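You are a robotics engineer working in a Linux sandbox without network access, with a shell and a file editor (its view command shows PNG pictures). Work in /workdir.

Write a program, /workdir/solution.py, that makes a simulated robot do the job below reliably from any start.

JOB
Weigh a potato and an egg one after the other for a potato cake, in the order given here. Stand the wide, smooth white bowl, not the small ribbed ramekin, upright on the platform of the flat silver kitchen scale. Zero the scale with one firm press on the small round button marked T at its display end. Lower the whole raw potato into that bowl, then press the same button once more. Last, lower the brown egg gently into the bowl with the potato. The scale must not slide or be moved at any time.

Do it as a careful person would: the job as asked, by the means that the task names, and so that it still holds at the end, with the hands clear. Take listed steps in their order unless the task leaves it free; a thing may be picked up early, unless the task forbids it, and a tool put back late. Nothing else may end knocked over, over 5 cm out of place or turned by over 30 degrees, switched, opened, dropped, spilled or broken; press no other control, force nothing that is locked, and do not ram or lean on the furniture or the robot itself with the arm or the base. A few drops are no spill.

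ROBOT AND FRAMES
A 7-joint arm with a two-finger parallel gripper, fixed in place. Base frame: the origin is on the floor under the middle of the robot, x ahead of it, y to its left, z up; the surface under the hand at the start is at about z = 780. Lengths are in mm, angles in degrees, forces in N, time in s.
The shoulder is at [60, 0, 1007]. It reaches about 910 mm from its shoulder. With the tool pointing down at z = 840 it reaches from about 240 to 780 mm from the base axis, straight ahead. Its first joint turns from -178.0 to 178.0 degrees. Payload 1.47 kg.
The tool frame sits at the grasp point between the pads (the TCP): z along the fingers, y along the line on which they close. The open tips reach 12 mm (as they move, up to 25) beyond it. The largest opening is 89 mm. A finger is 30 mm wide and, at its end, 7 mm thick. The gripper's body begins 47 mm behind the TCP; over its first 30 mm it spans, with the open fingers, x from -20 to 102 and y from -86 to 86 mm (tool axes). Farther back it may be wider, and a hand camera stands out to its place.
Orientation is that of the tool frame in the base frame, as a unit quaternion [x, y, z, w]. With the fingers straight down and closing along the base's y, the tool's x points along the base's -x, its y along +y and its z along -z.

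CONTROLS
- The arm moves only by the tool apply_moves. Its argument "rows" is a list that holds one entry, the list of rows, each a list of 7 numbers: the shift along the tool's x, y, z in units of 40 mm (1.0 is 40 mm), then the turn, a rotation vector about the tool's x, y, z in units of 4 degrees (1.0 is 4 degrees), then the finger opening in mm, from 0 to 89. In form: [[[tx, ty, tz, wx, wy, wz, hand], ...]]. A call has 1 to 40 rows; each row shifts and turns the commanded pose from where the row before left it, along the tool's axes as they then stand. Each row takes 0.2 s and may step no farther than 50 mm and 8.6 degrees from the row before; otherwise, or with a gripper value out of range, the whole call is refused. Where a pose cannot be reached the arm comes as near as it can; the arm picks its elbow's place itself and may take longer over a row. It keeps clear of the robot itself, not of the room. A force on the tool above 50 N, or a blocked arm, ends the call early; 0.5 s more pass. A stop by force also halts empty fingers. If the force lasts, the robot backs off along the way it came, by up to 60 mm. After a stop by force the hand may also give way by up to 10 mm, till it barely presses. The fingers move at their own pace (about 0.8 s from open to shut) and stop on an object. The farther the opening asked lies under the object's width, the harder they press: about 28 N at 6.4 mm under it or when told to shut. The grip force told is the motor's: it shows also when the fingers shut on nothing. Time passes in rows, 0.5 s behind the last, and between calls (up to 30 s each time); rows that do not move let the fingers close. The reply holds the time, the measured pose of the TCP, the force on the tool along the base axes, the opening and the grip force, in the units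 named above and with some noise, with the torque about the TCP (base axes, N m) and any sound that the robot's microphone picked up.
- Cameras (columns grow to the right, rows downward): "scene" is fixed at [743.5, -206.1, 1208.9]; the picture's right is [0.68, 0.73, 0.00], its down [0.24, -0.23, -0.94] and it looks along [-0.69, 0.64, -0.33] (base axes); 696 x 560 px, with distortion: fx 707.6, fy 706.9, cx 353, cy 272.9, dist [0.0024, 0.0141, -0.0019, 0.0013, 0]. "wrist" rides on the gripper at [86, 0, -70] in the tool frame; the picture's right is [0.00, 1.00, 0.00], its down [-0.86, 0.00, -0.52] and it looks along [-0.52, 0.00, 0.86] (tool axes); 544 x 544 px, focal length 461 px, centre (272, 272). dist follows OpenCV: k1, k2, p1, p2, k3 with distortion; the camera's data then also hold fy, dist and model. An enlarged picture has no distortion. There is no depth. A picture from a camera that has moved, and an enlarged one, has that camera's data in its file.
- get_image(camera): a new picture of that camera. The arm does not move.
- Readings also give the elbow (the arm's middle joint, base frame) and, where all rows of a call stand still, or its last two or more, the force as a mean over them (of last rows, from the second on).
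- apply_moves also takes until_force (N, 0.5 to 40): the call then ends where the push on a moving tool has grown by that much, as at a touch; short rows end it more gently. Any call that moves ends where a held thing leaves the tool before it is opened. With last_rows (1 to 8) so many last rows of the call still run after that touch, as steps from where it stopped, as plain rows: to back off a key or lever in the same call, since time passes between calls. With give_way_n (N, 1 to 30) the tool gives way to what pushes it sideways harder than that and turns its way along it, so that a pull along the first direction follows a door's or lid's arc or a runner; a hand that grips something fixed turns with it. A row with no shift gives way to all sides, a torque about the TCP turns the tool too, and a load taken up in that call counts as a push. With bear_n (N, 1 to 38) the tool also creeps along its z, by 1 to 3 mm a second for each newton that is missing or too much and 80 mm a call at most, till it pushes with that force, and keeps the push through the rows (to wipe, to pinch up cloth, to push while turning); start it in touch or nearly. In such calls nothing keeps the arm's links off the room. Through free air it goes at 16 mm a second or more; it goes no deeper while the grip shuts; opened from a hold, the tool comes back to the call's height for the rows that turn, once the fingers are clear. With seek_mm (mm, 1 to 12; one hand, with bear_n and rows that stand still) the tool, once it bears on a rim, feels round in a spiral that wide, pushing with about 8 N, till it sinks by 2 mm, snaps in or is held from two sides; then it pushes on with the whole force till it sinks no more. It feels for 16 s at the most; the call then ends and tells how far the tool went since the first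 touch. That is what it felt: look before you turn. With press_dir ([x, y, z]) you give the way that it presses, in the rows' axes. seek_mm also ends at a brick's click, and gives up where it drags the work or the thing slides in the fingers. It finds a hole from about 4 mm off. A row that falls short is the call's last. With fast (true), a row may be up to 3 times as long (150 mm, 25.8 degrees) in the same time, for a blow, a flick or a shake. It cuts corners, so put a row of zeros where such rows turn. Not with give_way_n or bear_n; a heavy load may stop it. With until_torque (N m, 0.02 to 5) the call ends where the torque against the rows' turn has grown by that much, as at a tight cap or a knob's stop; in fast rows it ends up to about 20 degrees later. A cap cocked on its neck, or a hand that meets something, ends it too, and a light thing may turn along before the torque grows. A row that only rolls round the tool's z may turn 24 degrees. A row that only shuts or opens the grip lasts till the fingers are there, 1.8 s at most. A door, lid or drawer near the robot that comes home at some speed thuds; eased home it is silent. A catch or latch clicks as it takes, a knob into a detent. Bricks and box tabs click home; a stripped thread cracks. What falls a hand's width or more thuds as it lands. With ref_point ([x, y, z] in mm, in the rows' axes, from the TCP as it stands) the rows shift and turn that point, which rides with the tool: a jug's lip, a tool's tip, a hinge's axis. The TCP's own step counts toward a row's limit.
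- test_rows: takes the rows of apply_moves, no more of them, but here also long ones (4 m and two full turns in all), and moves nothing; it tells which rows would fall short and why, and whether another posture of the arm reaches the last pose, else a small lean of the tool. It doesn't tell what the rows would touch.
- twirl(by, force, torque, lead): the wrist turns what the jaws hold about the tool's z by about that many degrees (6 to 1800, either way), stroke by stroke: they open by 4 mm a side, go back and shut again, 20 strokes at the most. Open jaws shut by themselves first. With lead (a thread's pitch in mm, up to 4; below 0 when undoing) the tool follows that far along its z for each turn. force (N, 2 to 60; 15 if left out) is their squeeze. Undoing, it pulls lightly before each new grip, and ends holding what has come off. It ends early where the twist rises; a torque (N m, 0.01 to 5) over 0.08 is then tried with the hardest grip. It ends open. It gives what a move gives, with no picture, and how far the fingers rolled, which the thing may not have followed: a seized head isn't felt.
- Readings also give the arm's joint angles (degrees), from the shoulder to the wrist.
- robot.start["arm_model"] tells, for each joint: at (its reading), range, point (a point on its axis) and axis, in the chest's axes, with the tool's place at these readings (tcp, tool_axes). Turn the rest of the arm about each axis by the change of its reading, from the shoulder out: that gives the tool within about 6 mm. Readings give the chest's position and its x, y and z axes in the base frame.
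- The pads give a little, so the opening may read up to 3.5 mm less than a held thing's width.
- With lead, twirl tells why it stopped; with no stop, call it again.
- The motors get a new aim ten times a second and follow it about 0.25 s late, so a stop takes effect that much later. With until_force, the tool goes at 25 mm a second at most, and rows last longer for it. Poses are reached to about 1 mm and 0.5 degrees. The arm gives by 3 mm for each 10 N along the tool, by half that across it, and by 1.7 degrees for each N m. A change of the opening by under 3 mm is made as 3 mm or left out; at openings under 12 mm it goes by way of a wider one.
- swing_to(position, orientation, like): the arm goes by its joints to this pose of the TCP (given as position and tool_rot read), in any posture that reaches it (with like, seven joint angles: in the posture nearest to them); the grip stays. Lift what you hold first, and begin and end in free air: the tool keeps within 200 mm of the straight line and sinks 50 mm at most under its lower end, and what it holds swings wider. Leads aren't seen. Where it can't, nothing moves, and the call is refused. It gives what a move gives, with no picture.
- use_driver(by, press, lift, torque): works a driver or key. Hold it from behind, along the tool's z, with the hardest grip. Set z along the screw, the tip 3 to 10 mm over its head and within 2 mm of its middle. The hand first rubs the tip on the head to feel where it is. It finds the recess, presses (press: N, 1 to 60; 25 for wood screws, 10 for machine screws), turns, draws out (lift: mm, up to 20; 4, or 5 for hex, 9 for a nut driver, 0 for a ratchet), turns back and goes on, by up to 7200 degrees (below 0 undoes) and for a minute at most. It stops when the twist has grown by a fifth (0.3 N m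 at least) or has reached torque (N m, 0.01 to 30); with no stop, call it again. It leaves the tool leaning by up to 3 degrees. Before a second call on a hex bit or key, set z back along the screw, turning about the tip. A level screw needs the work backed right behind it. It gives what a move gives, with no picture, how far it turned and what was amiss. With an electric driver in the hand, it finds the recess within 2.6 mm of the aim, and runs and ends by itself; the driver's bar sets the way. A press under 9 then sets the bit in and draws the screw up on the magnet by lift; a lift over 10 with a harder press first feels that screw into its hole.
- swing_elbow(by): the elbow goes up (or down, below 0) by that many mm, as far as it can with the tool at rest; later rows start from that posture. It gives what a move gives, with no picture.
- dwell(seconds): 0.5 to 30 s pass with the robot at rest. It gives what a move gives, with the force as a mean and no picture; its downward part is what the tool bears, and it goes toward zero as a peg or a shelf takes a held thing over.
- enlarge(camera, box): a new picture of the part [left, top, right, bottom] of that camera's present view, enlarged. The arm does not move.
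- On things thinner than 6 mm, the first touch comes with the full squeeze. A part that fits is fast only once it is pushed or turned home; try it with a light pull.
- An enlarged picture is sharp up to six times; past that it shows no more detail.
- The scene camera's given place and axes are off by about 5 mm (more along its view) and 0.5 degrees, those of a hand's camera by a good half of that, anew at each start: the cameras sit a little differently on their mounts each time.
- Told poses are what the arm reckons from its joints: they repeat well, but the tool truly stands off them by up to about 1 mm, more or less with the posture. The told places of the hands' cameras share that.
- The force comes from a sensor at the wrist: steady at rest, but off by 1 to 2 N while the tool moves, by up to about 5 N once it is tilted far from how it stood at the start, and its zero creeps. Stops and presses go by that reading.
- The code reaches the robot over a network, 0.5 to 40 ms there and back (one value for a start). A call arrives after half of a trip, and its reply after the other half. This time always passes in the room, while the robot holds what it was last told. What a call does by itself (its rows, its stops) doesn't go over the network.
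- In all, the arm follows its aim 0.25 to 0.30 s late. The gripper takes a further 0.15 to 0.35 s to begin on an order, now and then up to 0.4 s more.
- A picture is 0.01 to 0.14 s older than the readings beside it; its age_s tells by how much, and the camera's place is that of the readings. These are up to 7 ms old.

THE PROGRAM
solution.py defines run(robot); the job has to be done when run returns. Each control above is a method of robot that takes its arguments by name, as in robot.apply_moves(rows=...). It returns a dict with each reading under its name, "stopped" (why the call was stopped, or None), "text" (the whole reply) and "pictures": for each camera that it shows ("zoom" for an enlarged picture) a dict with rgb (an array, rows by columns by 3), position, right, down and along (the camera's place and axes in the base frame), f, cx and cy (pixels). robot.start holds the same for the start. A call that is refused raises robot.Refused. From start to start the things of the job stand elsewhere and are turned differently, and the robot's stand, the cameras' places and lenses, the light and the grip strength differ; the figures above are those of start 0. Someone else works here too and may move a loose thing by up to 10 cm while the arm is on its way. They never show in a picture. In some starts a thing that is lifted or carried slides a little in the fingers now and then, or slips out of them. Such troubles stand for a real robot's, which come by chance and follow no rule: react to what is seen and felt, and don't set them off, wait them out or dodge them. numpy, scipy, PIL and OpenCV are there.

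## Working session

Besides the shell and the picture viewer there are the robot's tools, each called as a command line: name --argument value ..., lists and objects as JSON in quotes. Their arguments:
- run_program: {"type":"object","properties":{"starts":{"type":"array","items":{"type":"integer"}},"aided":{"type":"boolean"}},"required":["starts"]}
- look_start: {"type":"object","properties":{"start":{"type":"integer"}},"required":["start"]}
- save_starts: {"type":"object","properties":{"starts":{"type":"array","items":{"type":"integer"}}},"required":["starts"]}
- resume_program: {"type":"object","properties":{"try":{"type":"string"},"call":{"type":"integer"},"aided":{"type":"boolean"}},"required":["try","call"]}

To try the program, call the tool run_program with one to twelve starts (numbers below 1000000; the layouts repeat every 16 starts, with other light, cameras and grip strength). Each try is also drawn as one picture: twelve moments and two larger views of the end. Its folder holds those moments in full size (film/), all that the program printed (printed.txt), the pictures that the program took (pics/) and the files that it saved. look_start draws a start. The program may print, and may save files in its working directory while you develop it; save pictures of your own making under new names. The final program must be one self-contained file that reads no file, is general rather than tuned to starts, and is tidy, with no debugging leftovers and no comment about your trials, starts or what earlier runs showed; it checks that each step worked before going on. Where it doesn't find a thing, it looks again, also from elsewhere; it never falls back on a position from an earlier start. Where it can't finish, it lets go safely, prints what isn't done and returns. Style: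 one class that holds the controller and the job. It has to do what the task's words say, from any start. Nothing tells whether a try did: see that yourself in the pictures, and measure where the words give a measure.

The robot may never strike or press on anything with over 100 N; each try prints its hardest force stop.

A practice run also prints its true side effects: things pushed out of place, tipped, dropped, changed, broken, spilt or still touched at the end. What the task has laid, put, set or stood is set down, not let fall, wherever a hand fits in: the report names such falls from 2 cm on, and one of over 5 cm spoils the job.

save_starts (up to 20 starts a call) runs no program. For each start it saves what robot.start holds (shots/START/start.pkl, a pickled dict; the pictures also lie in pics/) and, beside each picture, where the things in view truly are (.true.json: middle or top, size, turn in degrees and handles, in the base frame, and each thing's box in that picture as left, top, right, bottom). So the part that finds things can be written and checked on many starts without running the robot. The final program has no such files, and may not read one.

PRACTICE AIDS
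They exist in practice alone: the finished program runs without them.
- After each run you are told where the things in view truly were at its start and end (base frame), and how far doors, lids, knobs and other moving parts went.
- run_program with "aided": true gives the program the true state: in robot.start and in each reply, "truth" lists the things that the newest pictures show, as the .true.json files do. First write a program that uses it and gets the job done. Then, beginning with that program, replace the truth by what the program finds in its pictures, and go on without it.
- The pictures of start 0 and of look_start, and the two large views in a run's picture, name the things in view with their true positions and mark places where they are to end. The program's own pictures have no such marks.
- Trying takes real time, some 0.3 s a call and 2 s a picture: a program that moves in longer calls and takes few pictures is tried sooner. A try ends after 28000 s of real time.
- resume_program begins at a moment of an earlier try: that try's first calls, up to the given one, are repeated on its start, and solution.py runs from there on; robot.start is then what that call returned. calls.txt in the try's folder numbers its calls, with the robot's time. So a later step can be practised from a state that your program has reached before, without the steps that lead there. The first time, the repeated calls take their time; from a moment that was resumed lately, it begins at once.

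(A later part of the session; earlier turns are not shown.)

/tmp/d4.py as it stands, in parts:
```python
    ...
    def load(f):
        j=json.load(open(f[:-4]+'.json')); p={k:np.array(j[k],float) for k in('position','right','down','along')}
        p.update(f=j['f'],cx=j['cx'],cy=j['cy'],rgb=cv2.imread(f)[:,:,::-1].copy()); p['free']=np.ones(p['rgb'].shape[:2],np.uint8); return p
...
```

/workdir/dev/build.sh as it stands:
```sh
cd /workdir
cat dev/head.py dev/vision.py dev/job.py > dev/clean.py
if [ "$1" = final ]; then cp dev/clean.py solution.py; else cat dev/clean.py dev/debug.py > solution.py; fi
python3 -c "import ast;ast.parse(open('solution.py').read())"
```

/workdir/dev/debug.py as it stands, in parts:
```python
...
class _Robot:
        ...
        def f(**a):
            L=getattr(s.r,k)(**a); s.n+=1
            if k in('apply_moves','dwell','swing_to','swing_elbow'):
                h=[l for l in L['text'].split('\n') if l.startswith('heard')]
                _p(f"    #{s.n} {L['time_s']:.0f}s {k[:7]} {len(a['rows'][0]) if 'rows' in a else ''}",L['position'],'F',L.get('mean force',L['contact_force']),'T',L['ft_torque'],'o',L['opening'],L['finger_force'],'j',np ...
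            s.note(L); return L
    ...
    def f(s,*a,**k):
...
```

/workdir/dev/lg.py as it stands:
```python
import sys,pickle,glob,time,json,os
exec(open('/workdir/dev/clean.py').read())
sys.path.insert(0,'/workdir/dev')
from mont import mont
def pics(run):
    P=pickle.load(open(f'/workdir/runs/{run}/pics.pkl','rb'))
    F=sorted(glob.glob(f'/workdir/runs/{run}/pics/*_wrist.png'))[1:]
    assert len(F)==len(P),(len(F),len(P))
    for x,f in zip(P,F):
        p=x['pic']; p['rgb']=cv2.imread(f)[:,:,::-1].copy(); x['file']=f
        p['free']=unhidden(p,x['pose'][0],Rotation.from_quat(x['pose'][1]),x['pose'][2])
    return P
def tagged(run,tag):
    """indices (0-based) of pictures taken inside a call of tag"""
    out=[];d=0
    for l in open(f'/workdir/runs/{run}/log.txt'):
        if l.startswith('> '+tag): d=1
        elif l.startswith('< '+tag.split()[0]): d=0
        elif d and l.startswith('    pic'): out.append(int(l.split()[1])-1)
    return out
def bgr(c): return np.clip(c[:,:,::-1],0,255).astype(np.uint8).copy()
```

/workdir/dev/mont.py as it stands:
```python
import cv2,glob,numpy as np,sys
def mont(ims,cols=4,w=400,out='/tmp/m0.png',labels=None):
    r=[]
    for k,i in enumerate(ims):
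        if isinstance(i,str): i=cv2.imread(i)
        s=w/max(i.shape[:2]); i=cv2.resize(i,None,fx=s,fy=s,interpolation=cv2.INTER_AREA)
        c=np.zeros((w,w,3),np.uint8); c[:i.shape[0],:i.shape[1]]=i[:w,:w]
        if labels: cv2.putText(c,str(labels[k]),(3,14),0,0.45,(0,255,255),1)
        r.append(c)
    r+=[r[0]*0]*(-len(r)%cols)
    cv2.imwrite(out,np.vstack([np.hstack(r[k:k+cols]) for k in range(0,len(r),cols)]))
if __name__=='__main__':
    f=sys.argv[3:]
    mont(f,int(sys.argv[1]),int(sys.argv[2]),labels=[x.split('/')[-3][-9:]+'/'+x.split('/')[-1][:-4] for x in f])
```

View /workdir/runs/019_start1011/film.png

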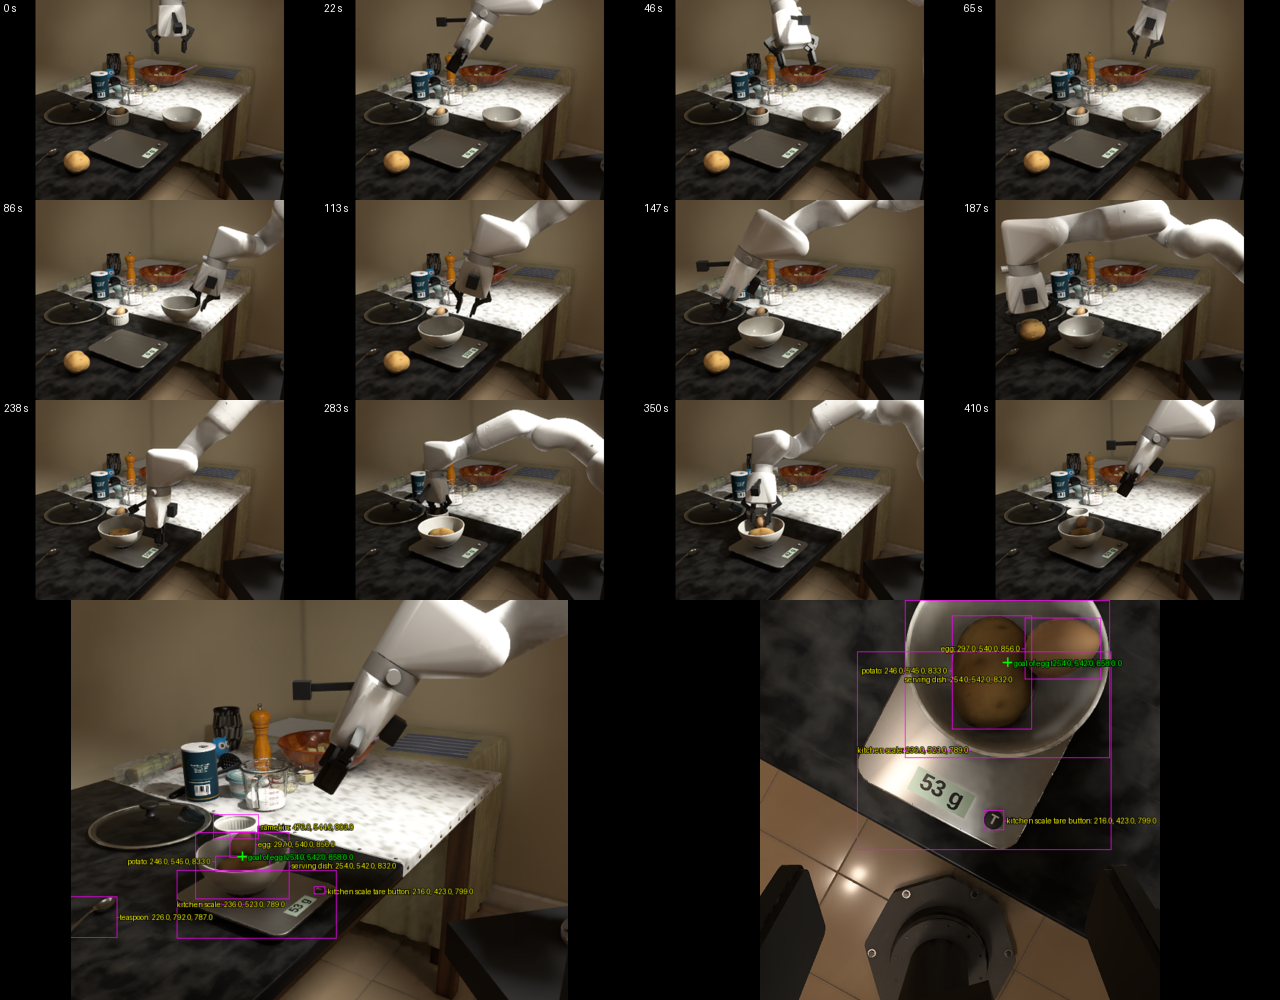

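View /tmp/m0.png

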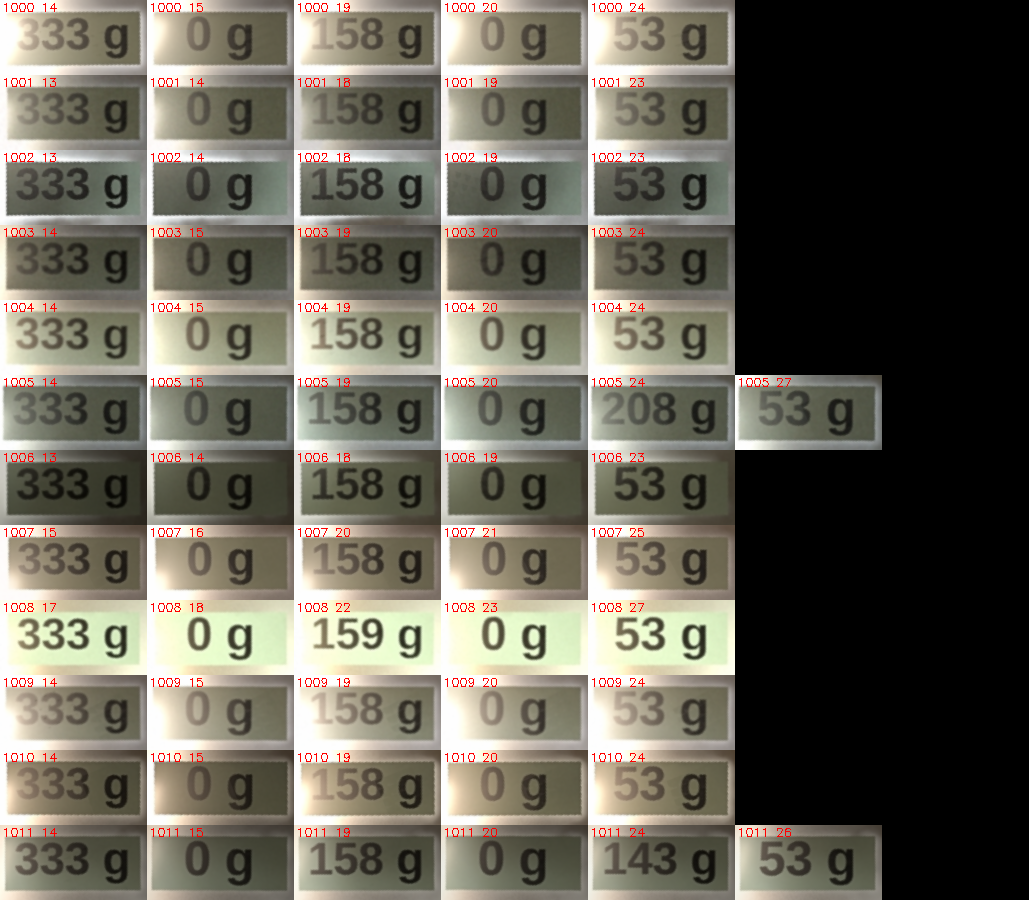

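View /tmp/m1.png

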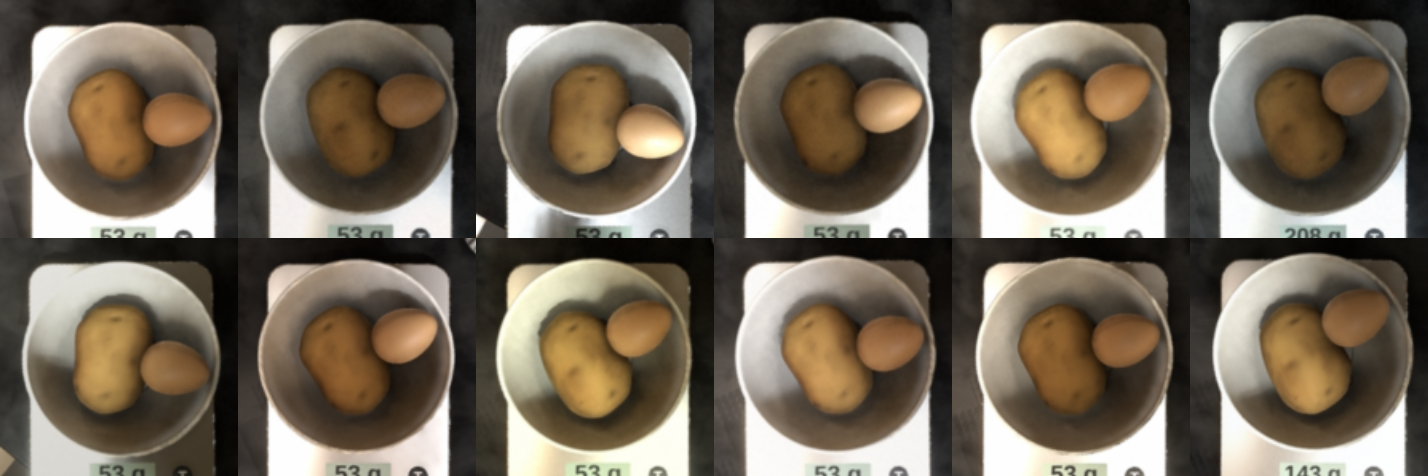

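run_program --starts '[1012,1013,1014,1015,52004,52005,52006,52007,730001,730002,730010,730011]'

```text
start 1012: the program ran to its end; ended at 380 s after 267 calls; force stops 0; side effects: none; picture: runs/020_start1012/film.png
truly, at the start (base frame, mm): serving dish middle [527.0, 201.0, 814.0], turned -160.0 degrees; kitchen scale pan top [178.0, 543.0, 798.0], turned -53.0 degrees; kitchen scale tare button middle [128.0, 436.0, 799.0], slid to -0.0 (shut 0.0, open 2.0); potato middle [53.0, 632.0, 806.0], turned -137.0 degrees; egg middle [487.0, 463.0, 813.0], turned -53.0 degrees; kitchen scale middle [164.0, 532.0, 789.0], turned -53.0 degrees; teaspoon middle [226.0, 721.0, 787.0], turned -33.0 degrees
truly, at the end (base frame, mm): serving dish middle [181.0, 547.0, 832.0], turned -159.0 degrees; kitchen scale tare button middle [128.0, 436.0, 799.0], slid to -0.0 (shut 0.0, open 2.0); potato middle [171.0, 548.0, 833.0], turned -98.0 degrees; egg middle [222.0, 537.0, 854.0], turned -32.0 degrees; kitchen scale middle [164.0, 532.0, 789.0], turned -53.0 degrees; teaspoon middle [226.0, 721.0, 787.0], turned -33.0 degrees
truly, parts that move: kitchen scale tare button slides from 0 (shut) to 2 (open) mm: -0 at the start, -0 to -0 on the way, -0 at the end; salt spout flap turns from 0 (shut) to 55 (open) degrees: -0 at the start, -0 to -0 on the way, -0 at the end
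Done: the potato and the egg are weighed and lie in the bowl on the scale.

start 1013: the program ran to its end; ended at 492 s after 337 calls; force stops 0; side effects: none; picture: runs/020_start1013/film.png
truly, at the start (base frame, mm): serving dish middle [513.0, 178.0, 814.0], turned 77.0 degrees; kitchen scale pan top [251.0, 559.0, 798.0], turned -42.0 degrees; kitchen scale tare button middle [223.0, 445.0, 799.0], slid to -0.0 (shut 0.0, open 2.0); potato middle [105.0, 646.0, 806.0], turned -158.0 degrees; egg middle [452.0, 498.0, 813.0], turned -53.0 degrees; kitchen scale middle [239.0, 546.0, 789.0], turned -42.0 degrees
truly, at the end (base frame, mm): serving dish middle [253.0, 563.0, 832.0], turned 75.0 degrees; kitchen scale tare button middle [223.0, 445.0, 799.0], slid to -0.0 (shut 0.0, open 2.0); potato middle [245.0, 565.0, 833.0], turned -102.0 degrees; egg middle [295.0, 553.0, 856.0], turned -37.0 degrees; kitchen scale middle [239.0, 546.0, 789.0], turned -42.0 degrees; ramekin middle [440.0, 508.0, 803.0], turned -45.0 degrees; teaspoon middle [191.0, 757.0, 787.0], turned -33.0 degrees
truly, parts that move: kitchen scale tare button slides from 0 (shut) to 2 (open) mm: -0 at the start, -0 to -0 on the way, -0 at the end
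Done: the potato and the egg are weighed and lie in the bowl on the scale.

start 1014: the program ran to its end; ended at 379 s after 260 calls; force stops 0; side effects: none; picture: runs/020_start1014/film.png
truly, at the start (base frame, mm): serving dish middle [496.0, 185.0, 814.0], turned -63.0 degrees; kitchen scale pan top [239.0, 451.0, 798.0], turned -45.0 degrees; kitchen scale tare button middle [204.0, 339.0, 799.0], slid to -0.0 (shut 0.0, open 2.0); potato middle [112.0, 596.0, 806.0], turned -158.0 degrees; egg middle [452.0, 427.0, 813.0], turned -53.0 degrees; kitchen scale middle [226.0, 438.0, 789.0], turned -45.0 degrees; ramekin middle [438.0, 439.0, 803.0], turned -45.0 degrees
truly, at the end (base frame, mm): serving dish middle [242.0, 458.0, 832.0], turned -63.0 degrees; kitchen scale tare button middle [204.0, 339.0, 799.0], slid to -0.0 (shut 0.0, open 2.0); potato middle [235.0, 461.0, 834.0], turned -106.0 degrees; egg middle [284.0, 447.0, 855.0], turned -41.0 degrees; kitchen scale middle [226.0, 439.0, 789.0], turned -45.0 degrees; ramekin middle [438.0, 438.0, 803.0], turned -45.0 degrees; teaspoon middle [191.0, 686.0, 787.0], turned -33.0 degrees
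truly, parts that move: kitchen scale tare button slides from 0 (shut) to 2 (open) mm: -0 at the start, -0 to -0 on the way, -0 at the end
Done: the potato and the egg are weighed and lie in the bowl on the scale.

start 1015: the program ran to its end; ended at 380 s after 246 calls; force stops 0; side effects: none; picture: runs/020_start1015/film.png
truly, at the start (base frame, mm): serving dish middle [545.0, 239.0, 814.0], turned -140.0 degrees; kitchen scale pan top [253.0, 470.0, 798.0], turned -27.0 degrees; kitchen scale tare button middle [254.0, 352.0, 799.0], slid to -0.0 (shut 0.0, open 2.0); potato middle [67.0, 549.0, 806.0], turned 173.0 degrees; egg middle [523.0, 498.0, 813.0], turned -53.0 degrees; kitchen scale middle [244.0, 454.0, 789.0], turned -27.0 degrees
truly, at the end (base frame, mm): serving dish middle [253.0, 477.0, 832.0], turned -143.0 degrees; kitchen scale tare button middle [254.0, 352.0, 799.0], slid to -0.0 (shut 0.0, open 2.0); potato middle [247.0, 480.0, 833.0], turned -109.0 degrees; egg middle [291.0, 455.0, 857.0], turned -52.0 degrees; kitchen scale middle [244.0, 454.0, 789.0], turned -27.0 degrees; ramekin middle [510.0, 508.0, 803.0], turned -45.0 degrees
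truly, parts that move: kitchen scale tare button slides from 0 (shut) to 2 (open) mm: -0 at the start, -0 to -0 on the way, -0 at the end; salt spout flap turns from 0 (shut) to 55 (open) degrees: -0 at the start, -0 to -0 on the way, -0 at the end
Done: the potato and the egg are weighed and lie in the bowl on the scale.

start 52004: the program ran to its end; ended at 370 s after 243 calls; force stops 0; side effects: none; picture: runs/020_start52004/film.png
truly, at the start (base frame, mm): serving dish middle [527.0, 201.0, 814.0], turned -160.0 degrees; kitchen scale pan top [178.0, 543.0, 798.0], turned -53.0 degrees; kitchen scale tare button middle [128.0, 436.0, 799.0], slid to -0.0 (shut 0.0, open 2.0); potato middle [53.0, 632.0, 806.0], turned -137.0 degrees; egg middle [487.0, 463.0, 813.0], turned -53.0 degrees; kitchen scale middle [164.0, 532.0, 789.0], turned -53.0 degrees; ramekin middle [474.0, 474.0, 803.0], turned -45.0 degrees
truly, at the end (base frame, mm): serving dish middle [181.0, 547.0, 832.0], turned -158.0 degrees; kitchen scale tare button middle [128.0, 436.0, 799.0], slid to -0.0 (shut 0.0, open 2.0); potato middle [170.0, 549.0, 834.0], turned -101.0 degrees; egg middle [223.0, 536.0, 846.0], turned -33.0 degrees; kitchen scale middle [164.0, 532.0, 789.0], turned -53.0 degrees; teaspoon middle [226.0, 721.0, 787.0], turned -33.0 degrees
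truly, parts that move: kitchen scale tare button slides from 0 (shut) to 2 (open) mm: -0 at the start, -0 to -0 on the way, -0 at the end
Done: the potato and the egg are weighed and lie in the bowl on the scale.

start 52005: the program ran to its end; ended at 391 s after 285 calls; force stops 0; side effects: none; picture: runs/020_start52005/film.png
truly, at the start (base frame, mm): serving dish middle [513.0, 177.0, 814.0], turned 77.0 degrees; kitchen scale pan top [251.0, 559.0, 798.0], turned -42.0 degrees; kitchen scale tare button middle [223.0, 445.0, 799.0], slid to -0.0 (shut 0.0, open 2.0); potato middle [105.0, 646.0, 806.0], turned -158.0 degrees; egg middle [452.0, 498.0, 813.0], turned -53.0 degrees; kitchen scale middle [239.0, 546.0, 789.0], turned -42.0 degrees; ramekin middle [438.0, 509.0, 803.0], turned -45.0 degrees; teaspoon middle [191.0, 757.0, 787.0], turned -33.0 degrees
truly, at the end (base frame, mm): serving dish middle [257.0, 563.0, 832.0], turned 75.0 degrees; kitchen scale tare button middle [223.0, 445.0, 799.0], slid to -0.0 (shut 0.0, open 2.0); potato middle [247.0, 565.0, 833.0], turned -104.0 degrees; egg middle [298.0, 551.0, 852.0], turned -35.0 degrees; kitchen scale middle [239.0, 546.0, 789.0], turned -42.0 degrees; ramekin middle [438.0, 509.0, 803.0], turned -45.0 degrees; teaspoon middle [191.0, 757.0, 787.0], turned -33.0 degrees
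truly, parts that move: kitchen scale tare button slides from 0 (shut) to 2 (open) mm: -0 at the start, -0 to -0 on the way, -0 at the end
Done: the potato and the egg are weighed and lie in the bowl on the scale.

start 52006: the program ran to its end; ended at 395 s after 279 calls; force stops 0; side effects: none; picture: runs/020_start52006/film.png
truly, at the start (base frame, mm): serving dish middle [496.0, 185.0, 814.0], turned -63.0 degrees; kitchen scale pan top [239.0, 451.0, 798.0], turned -45.0 degrees; kitchen scale tare button middle [204.0, 339.0, 799.0], slid to -0.0 (shut 0.0, open 2.0); potato middle [112.0, 596.0, 806.0], turned -158.0 degrees; egg middle [452.0, 427.0, 813.0], turned -53.0 degrees; kitchen scale middle [226.0, 438.0, 789.0], turned -45.0 degrees; measuring jug middle [622.0, 362.0, 833.0], turned -20.0 degrees; ramekin middle [438.0, 439.0, 803.0], turned -45.0 degrees
truly, at the end (base frame, mm): serving dish middle [239.0, 456.0, 832.0], turned -62.0 degrees; kitchen scale tare button middle [204.0, 339.0, 799.0], slid to -0.0 (shut 0.0, open 2.0); potato middle [230.0, 459.0, 833.0], turned -105.0 degrees; egg middle [281.0, 446.0, 853.0], turned -35.0 degrees; kitchen scale middle [226.0, 438.0, 789.0], turned -45.0 degrees; ramekin middle [438.0, 439.0, 803.0], turned -45.0 degrees; teaspoon middle [191.0, 686.0, 787.0], turned -33.0 degrees
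truly, parts that move: kitchen scale tare button slides from 0 (shut) to 2 (open) mm: -0 at the start, -0 to -0 on the way, -0 at the end
Done: the potato and the egg are weighed and lie in the bowl on the scale.

start 52007: the program ran to its end; ended at 381 s after 245 calls; force stops 0; side effects: none; picture: runs/020_start52007/film.png
truly, at the start (base frame, mm): serving dish middle [545.0, 238.0, 814.0], turned -140.0 degrees; kitchen scale pan top [253.0, 470.0, 798.0], turned -27.0 degrees; kitchen scale tare button middle [254.0, 352.0, 799.0], slid to -0.0 (shut 0.0, open 2.0); potato middle [67.0, 549.0, 806.0], turned 173.0 degrees; egg middle [523.0, 498.0, 813.0], turned -53.0 degrees; kitchen scale middle [245.0, 454.0, 789.0], turned -27.0 degrees; ramekin middle [509.0, 509.0, 803.0], turned -45.0 degrees
truly, at the end (base frame, mm): serving dish middle [253.0, 478.0, 832.0], turned -141.0 degrees; kitchen scale tare button middle [254.0, 352.0, 799.0], slid to -0.0 (shut 0.0, open 2.0); potato middle [244.0, 481.0, 833.0], turned -108.0 degrees; egg middle [295.0, 467.0, 854.0], turned -35.0 degrees; kitchen scale middle [245.0, 454.0, 789.0], turned -27.0 degrees; ramekin middle [510.0, 510.0, 803.0], turned -45.0 degrees
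truly, parts that move: kitchen scale tare button slides from 0 (shut) to 2 (open) mm: -0 at the start, -0 to -0 on the way, -0 at the end
Done: the potato and the egg are weighed and lie in the bowl on the scale.

start 730001: the program ran to its end; ended at 349 s after 235 calls; force stops 0; side effects: none; picture: runs/020_start730001/film.png
truly, at the start (base frame, mm): serving dish middle [336.0, 335.0, 814.0], turned 163.0 degrees; kitchen scale pan top [274.0, 557.0, 798.0], turned -45.0 degrees; kitchen scale tare button middle [240.0, 445.0, 799.0], slid to -0.0 (shut 0.0, open 2.0); potato middle [-16.0, 648.0, 806.0], turned 61.0 degrees; egg middle [487.0, 534.0, 813.0], turned -53.0 degrees; kitchen scale middle [261.0, 545.0, 789.0], turned -45.0 degrees
truly, at the end (base frame, mm): serving dish middle [279.0, 561.0, 832.0], turned 164.0 degrees; kitchen scale tare button middle [240.0, 445.0, 799.0], slid to -0.0 (shut 0.0, open 2.0); potato middle [272.0, 562.0, 833.0], turned 76.0 degrees; egg middle [316.0, 540.0, 854.0], turned -52.0 degrees; kitchen scale middle [261.0, 545.0, 789.0], turned -45.0 degrees; ramekin middle [474.0, 544.0, 803.0], turned -45.0 degrees; teaspoon middle [226.0, 792.0, 787.0], turned -33.0 degrees
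truly, parts that move: kitchen scale tare button slides from 0 (shut) to 2 (open) mm: -0 at the start, -0 to -0 on the way, -0 at the end
Done: the potato and the egg are weighed and lie in the bowl on the scale.

start 730002: the program ran to its end; ended at 389 s after 265 calls; force stops 0; side effects: none; picture: runs/020_start730002/film.png
truly, at the start (base frame, mm): serving dish middle [483.0, 237.0, 814.0], turned 36.0 degrees; kitchen scale pan top [310.0, 522.0, 798.0], turned -45.0 degrees; kitchen scale tare button middle [275.0, 409.0, 799.0], slid to -0.0 (shut 0.0, open 2.0); potato middle [153.0, 595.0, 806.0], turned -49.0 degrees; egg middle [523.0, 498.0, 813.0], turned -53.0 degrees; kitchen scale middle [297.0, 509.0, 789.0], turned -45.0 degrees; ramekin middle [509.0, 509.0, 803.0], turned -45.0 degrees
truly, at the end (base frame, mm): serving dish middle [312.0, 528.0, 832.0], turned 37.0 degrees; kitchen scale tare button middle [275.0, 409.0, 799.0], slid to -0.0 (shut 0.0, open 2.0); potato middle [306.0, 530.0, 832.0], turned 71.0 degrees; egg middle [350.0, 508.0, 854.0], turned -48.0 degrees; kitchen scale middle [297.0, 509.0, 789.0], turned -45.0 degrees; ramekin middle [510.0, 510.0, 803.0], turned -45.0 degrees; teaspoon middle [262.0, 757.0, 787.0], turned -33.0 degrees
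truly, parts that move: kitchen scale tare button slides from 0 (shut) to 2 (open) mm: -0 at the start, -0 to -0 on the way, -0 at the end
Done: the potato and the egg are weighed and lie in the bowl on the scale.

start 730010: the program ran to its end; ended at 390 s after 258 calls; force stops 0; side effects: none; picture: runs/020_start730010/film.png
truly, at the start (base frame, mm): serving dish middle [485.0, 144.0, 814.0], turned 13.0 degrees; kitchen scale pan top [242.0, 358.0, 798.0], turned -16.0 degrees; kitchen scale tare button middle [267.0, 243.0, 799.0], slid to -0.0 (shut 0.0, open 2.0); potato middle [138.0, 559.0, 806.0], turned -11.0 degrees; egg middle [488.0, 392.0, 813.0], turned -53.0 degrees; kitchen scale middle [237.0, 341.0, 789.0], turned -16.0 degrees; ramekin middle [474.0, 403.0, 803.0], turned -45.0 degrees; measuring jug middle [657.0, 327.0, 833.0], turned -20.0 degrees
truly, at the end (base frame, mm): serving dish middle [242.0, 363.0, 832.0], turned 12.0 degrees; kitchen scale tare button middle [267.0, 243.0, 799.0], slid to -0.0 (shut 0.0, open 2.0); potato middle [233.0, 368.0, 833.0], turned 69.0 degrees; egg middle [279.0, 343.0, 852.0], turned -45.0 degrees; kitchen scale middle [237.0, 341.0, 789.0], turned -16.0 degrees; ramekin middle [474.0, 403.0, 803.0], turned -45.0 degrees
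truly, parts that move: kitchen scale tare button slides from 0 (shut) to 2 (open) mm: -0 at the start, -0 to -0 on the way, -0 at the end
Done: the potato and the egg are weighed and lie in the bowl on the scale.

start 730011: the program ran to its end; ended at 409 s after 281 calls; force stops 0; side effects: none; picture: runs/020_start730011/film.png
truly, at the start (base frame, mm): serving dish middle [510.0, 76.0, 814.0], turned -73.0 degrees; kitchen scale pan top [310.0, 451.0, 798.0], turned -45.0 degrees; kitchen scale tare button middle [275.0, 339.0, 799.0], slid to -0.0 (shut 0.0, open 2.0); potato middle [126.0, 515.0, 806.0], turned -44.0 degrees; egg middle [523.0, 427.0, 813.0], turned -53.0 degrees; kitchen scale middle [297.0, 439.0, 789.0], turned -45.0 degrees
truly, at the end (base frame, mm): serving dish middle [311.0, 455.0, 832.0], turned -72.0 degrees; kitchen scale tare button middle [275.0, 339.0, 799.0], slid to -0.0 (shut 0.0, open 2.0); potato middle [304.0, 457.0, 833.0], turned 69.0 degrees; egg middle [348.0, 434.0, 852.0], turned -46.0 degrees; kitchen scale middle [297.0, 439.0, 789.0], turned -45.0 degrees; ramekin middle [510.0, 439.0, 803.0], turned -46.0 degrees
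truly, parts that move: kitchen scale tare button slides from 0 (shut) to 2 (open) mm: -0 at the start, -0 to -0 on the way, -0 at the end
Done: the potato and the egg are weighed and lie in the bowl on the scale.
```

```bash
cd /workdir && python3 /tmp/d4.py 020; md5sum solution.py
```

```text
1096b757f4ded10e15420cd383d43580  solution.py
```

View /tmp/m0.png

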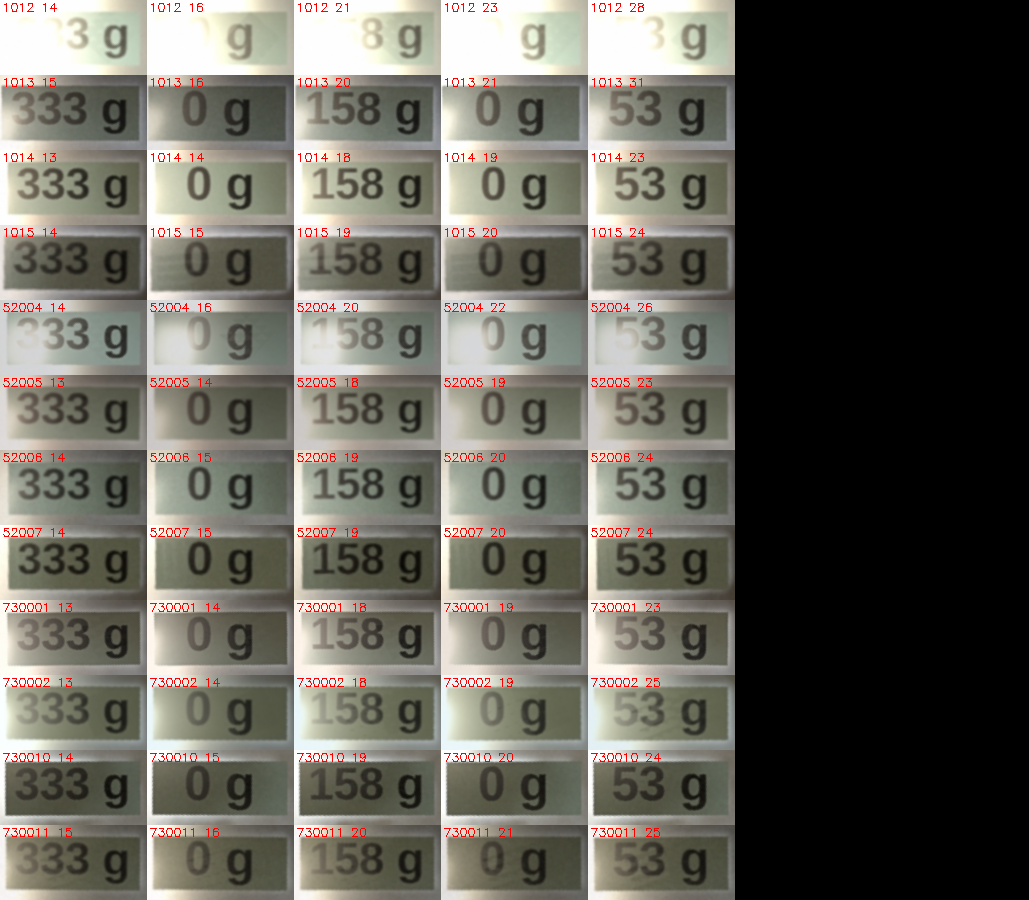

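View /tmp/m1.png

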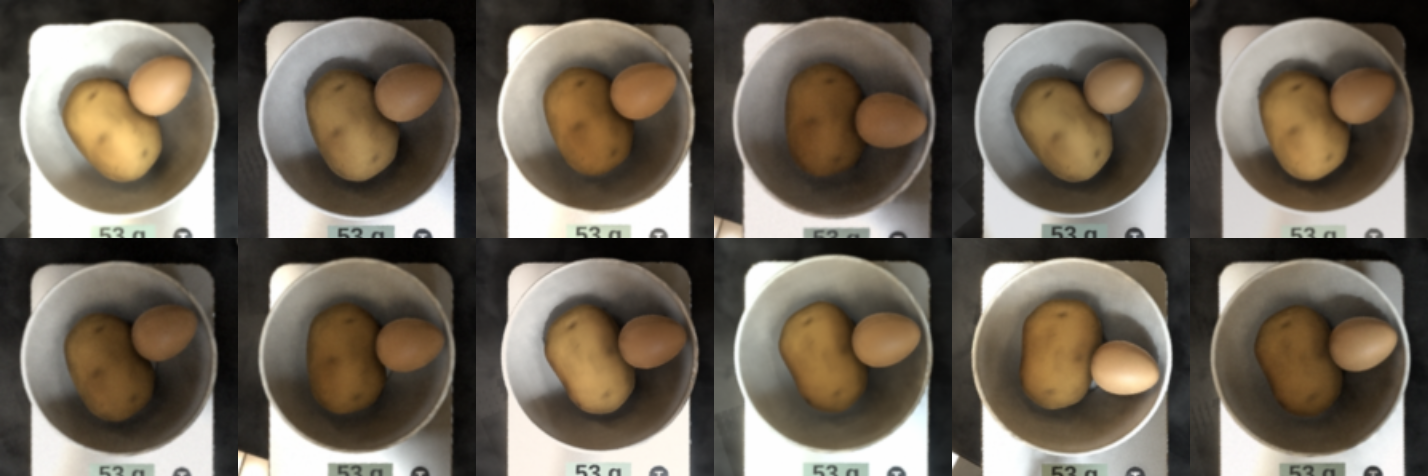

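View /workdir/runs/020_start1013/film.png

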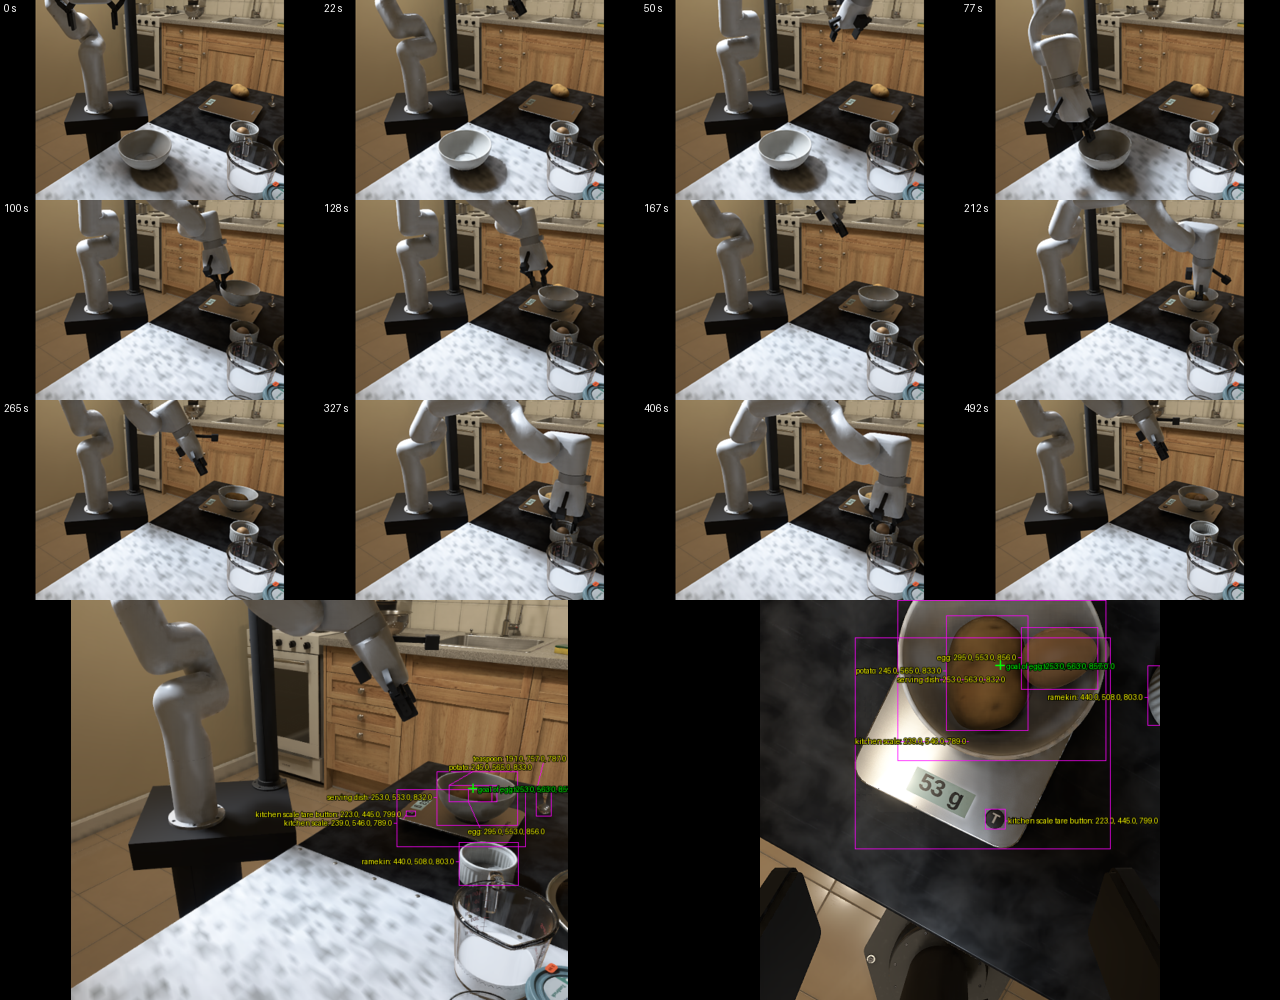

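```bash
cd /workdir && cp solution.py /tmp/final_v1.py && cat > /tmp/d5.py <<'E'
exec(open('/workdir/dev/lg.py').read())
# per run: how many close looks (hover pictures) were taken, by height of the camera
for d in sorted(glob.glob('/workdir/runs/019_*')+glob.glob('/workdir/runs/020_*')):
    F=sorted(glob.glob(d+'/pics/*_wrist.png'))
    z=[(os.path.basename(f)[:3],json.load(open(f[:-4]+'.json'))['position']) for f in F]
    print(d.split('/')[-1],len(F),[(n,np.round(p).astype(int).tolist()) for n,p in z if p[2]<1000])
E
python3 /tmp/d5.py; sed -n '185,300p' runs/020_start1013/calls.txt | awk '{printf "%s:%s:%s ",$1,$2,substr($4,1,3)}'; bash dev/build.sh
```

```text
019_start1000 25 [('061', [482, 105, 945]), ('134', [81, 672, 930]), ('200', [408, 531, 941])]
019_start1001 24 [('060', [434, 201, 945]), ('134', [113, 425, 930]), ('196', [410, 531, 940])]
019_start1002 24 [('055', [354, 168, 944]), ('141', [222, 532, 930]), ('226', [408, 460, 941])]
019_start1003 25 [('062', [481, -54, 944]), ('152', [181, 448, 930]), ('220', [440, 496, 940])]
019_start1004 25 [('064', [502, 96, 944]), ('137', [143, 674, 930]), ('209', [373, 570, 940])]
019_start1005 28 [('059', [522, 56, 944]), ('138', [112, 596, 930]), ('220', [408, 535, 940])]
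019_start1006 24 [('053', [421, 88, 945]), ('137', [113, 569, 930]), ('211', [370, 494, 940])]
019_start1007 26 [('072', [496, 178, 944]), ('150', [263, 603, 930]), ('215', [447, 500, 941])]
019_start1008 28 [('055', [430, 141, 945]), ('075', [448, 46, 944]), ('173', [115, 656, 932]), ('281', [340, 531, 941])]
019_start1009 25 [('063', [361, 204, 944]), ('130', [35, 719, 931]), ('204', [412, 606, 941])]
019_start1010 25 [('062', [481, 103, 944]), ('134', [203, 522, 931]), ('211', [444, 568, 940])]
019_start1011 27 [('064', [394, 187, 945]), ('138', [250, 707, 930]), ('214', [414, 608, 940])]
020_start1012 30 [('060', [532, 69, 944]), ('144', [132, 666, 930]), ('227', [411, 534, 940])]
020_start1013 32 [('066', [513, 43, 944]), ('146', [187, 667, 928]), ('224', [376, 570, 940]), ('245', [510, 453, 940]), ('265', [361, 549, 941]), ('286', [503, 452, 940])]
020_start1014 24 [('057', [489, 53, 944]), ('141', [194, 618, 930]), ('232', [375, 498, 941])]
020_start1015 25 [('060', [414, 224, 944]), ('146', [150, 532, 931]), ('219', [446, 566, 941])]
020_start52004 28 [('065', [534, 68, 945]), ('147', [133, 666, 930]), ('211', [406, 528, 940])]
020_start52005 24 [('057', [513, 44, 944]), ('133', [188, 666, 930]), ('205', [376, 567, 941])]
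020_start52006 25 [('064', [487, 52, 944]), ('152', [192, 617, 930]), ('245', [370, 495, 941])]
020_start52007 25 [('062', [414, 225, 944]), ('148', [151, 532, 930]), ('224', [447, 569, 940])]
020_start730001 24 [('057', [362, 203, 944]), ('125', [35, 718, 932]), ('194', [408, 600, 941])]
020_start730002 26 [('058', [482, 107, 944]), ('130', [202, 523, 930]), ('202', [444, 570, 941]), ('228', [573, 456, 941])]
020_start730010 25 [('063', [354, 168, 944]), ('148', [222, 532, 930]), ('221', [411, 464, 940])]
020_start730011 26 [('071', [482, -53, 943]), ('156', [181, 449, 930]), ('237', [447, 501, 941])]
185:275.4:app 186:277.7:swi 187:279.6:app 188:282.8:app 189:283.8:dwe 190:284.8:dwe 191:284.8:get 192:286.3:dwe 193:291.0:app 194:292.0:dwe 195:293.4:app 196:294.6:app 197:296.3:app 198:298.6:swi 199:300.2:app 200:301.3:dwe 201:301.3:get 202:307.7:app 203:310.5:swi 204:313.1:app 205:317.0:app 206:318.1:dwe 207:319.0:app 208:320.0:dwe 209:321.0:dwe 210:321.1:get 211:322.5:dwe 212:327.3:app 213:328.4:app 214:329.4:dwe 215:330.8:app 216:332.0:app 217:333.8:app 218:336.5:swi 219:338.1:app 220:339.1:dwe 221:339.1:get 222:345.6:app 223:348.1:swi 224:350.6:app 225:354.6:app 226:355.6:dwe 227:356.7:dwe 228:356.7:get 229:358.2:dwe 230:363.0:app 231:364.1:dwe 232:365.4:app 233:366.6:app 234:368.4:app 235:370.9:swi 236:372.8:app 237:373.8:dwe 238:373.8:get 239:380.2:app 240:383.0:swi 241:384.9:app 242:388.1:app 243:389.1:dwe 244:389.9:app 245:390.9:dwe 246:392.0:dwe 247:392.0:get 248:393.3:dwe 249:398.1:app 250:401.1:app 251:402.1:dwe 252:403.3:app 253:404.3:dwe 254:405.9:app 255:407.2:dwe 256:409.2:app 257:412.2:app 258:413.2:dwe 259:415.0:app 260:416.3:dwe 261:418.8:app 262:419.8:dwe 263:420.6:app 264:421.6:dwe 265:422.4:app 266:423.4:dwe 267:424.2:app 268:425.2:dwe 269:426.0:app 270:427.0:dwe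 271:427.8:app 272:428.8:dwe 273:429.6:app 274:430.6:dwe 275:431.4:app 276:432.4:dwe 277:433.2:app 278:434.2:dwe 279:435.0:app 280:436.0:dwe 281:436.8:app 282:437.8:dwe 283:438.6:app 284:439.6:dwe 285:440.4:app 286:441.4:dwe 287:442.2:app 288:443.2:dwe 289:444.0:app 290:445.0:dwe 291:445.8:app 292:446.8:dwe 293:447.6:app 294:448.6:dwe 295:449.5:app 296:450.6:dwe 297:451.3:app 298:452.4:dwe 299:453.1:app 300:454.2:dwe 
```

run_program --starts '[1013]' --aided true

```text
start 1013: the program ran to its end; ended at 374 s after 261 calls; force stops 0; side effects: none; picture: runs/021_start1013/film.png
truly, at the start (base frame, mm): serving dish middle [513.0, 178.0, 814.0], turned 77.0 degrees; kitchen scale pan top [251.0, 559.0, 798.0], turned -42.0 degrees; kitchen scale tare button middle [223.0, 445.0, 799.0], slid to -0.0 (shut 0.0, open 2.0); potato middle [105.0, 646.0, 806.0], turned -158.0 degrees; egg middle [452.0, 498.0, 813.0], turned -53.0 degrees; kitchen scale middle [239.0, 546.0, 789.0], turned -42.0 degrees
truly, at the end (base frame, mm): serving dish middle [254.0, 565.0, 832.0], turned 79.0 degrees; kitchen scale tare button middle [223.0, 445.0, 799.0], slid to -0.0 (shut 0.0, open 2.0); potato middle [248.0, 567.0, 833.0], turned -102.0 degrees; egg middle [297.0, 552.0, 857.0], turned -33.0 degrees; kitchen scale middle [239.0, 546.0, 789.0], turned -42.0 degrees; ramekin middle [440.0, 508.0, 803.0], turned -45.0 degrees; teaspoon middle [191.0, 757.0, 787.0], turned -33.0 degrees
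truly, parts that move: kitchen scale tare button slides from 0 (shut) to 2 (open) mm: -0 at the start, -0 to -0 on the way, -0 at the end
Done: the potato and the egg are weighed and lie in the bowl on the scale.
```

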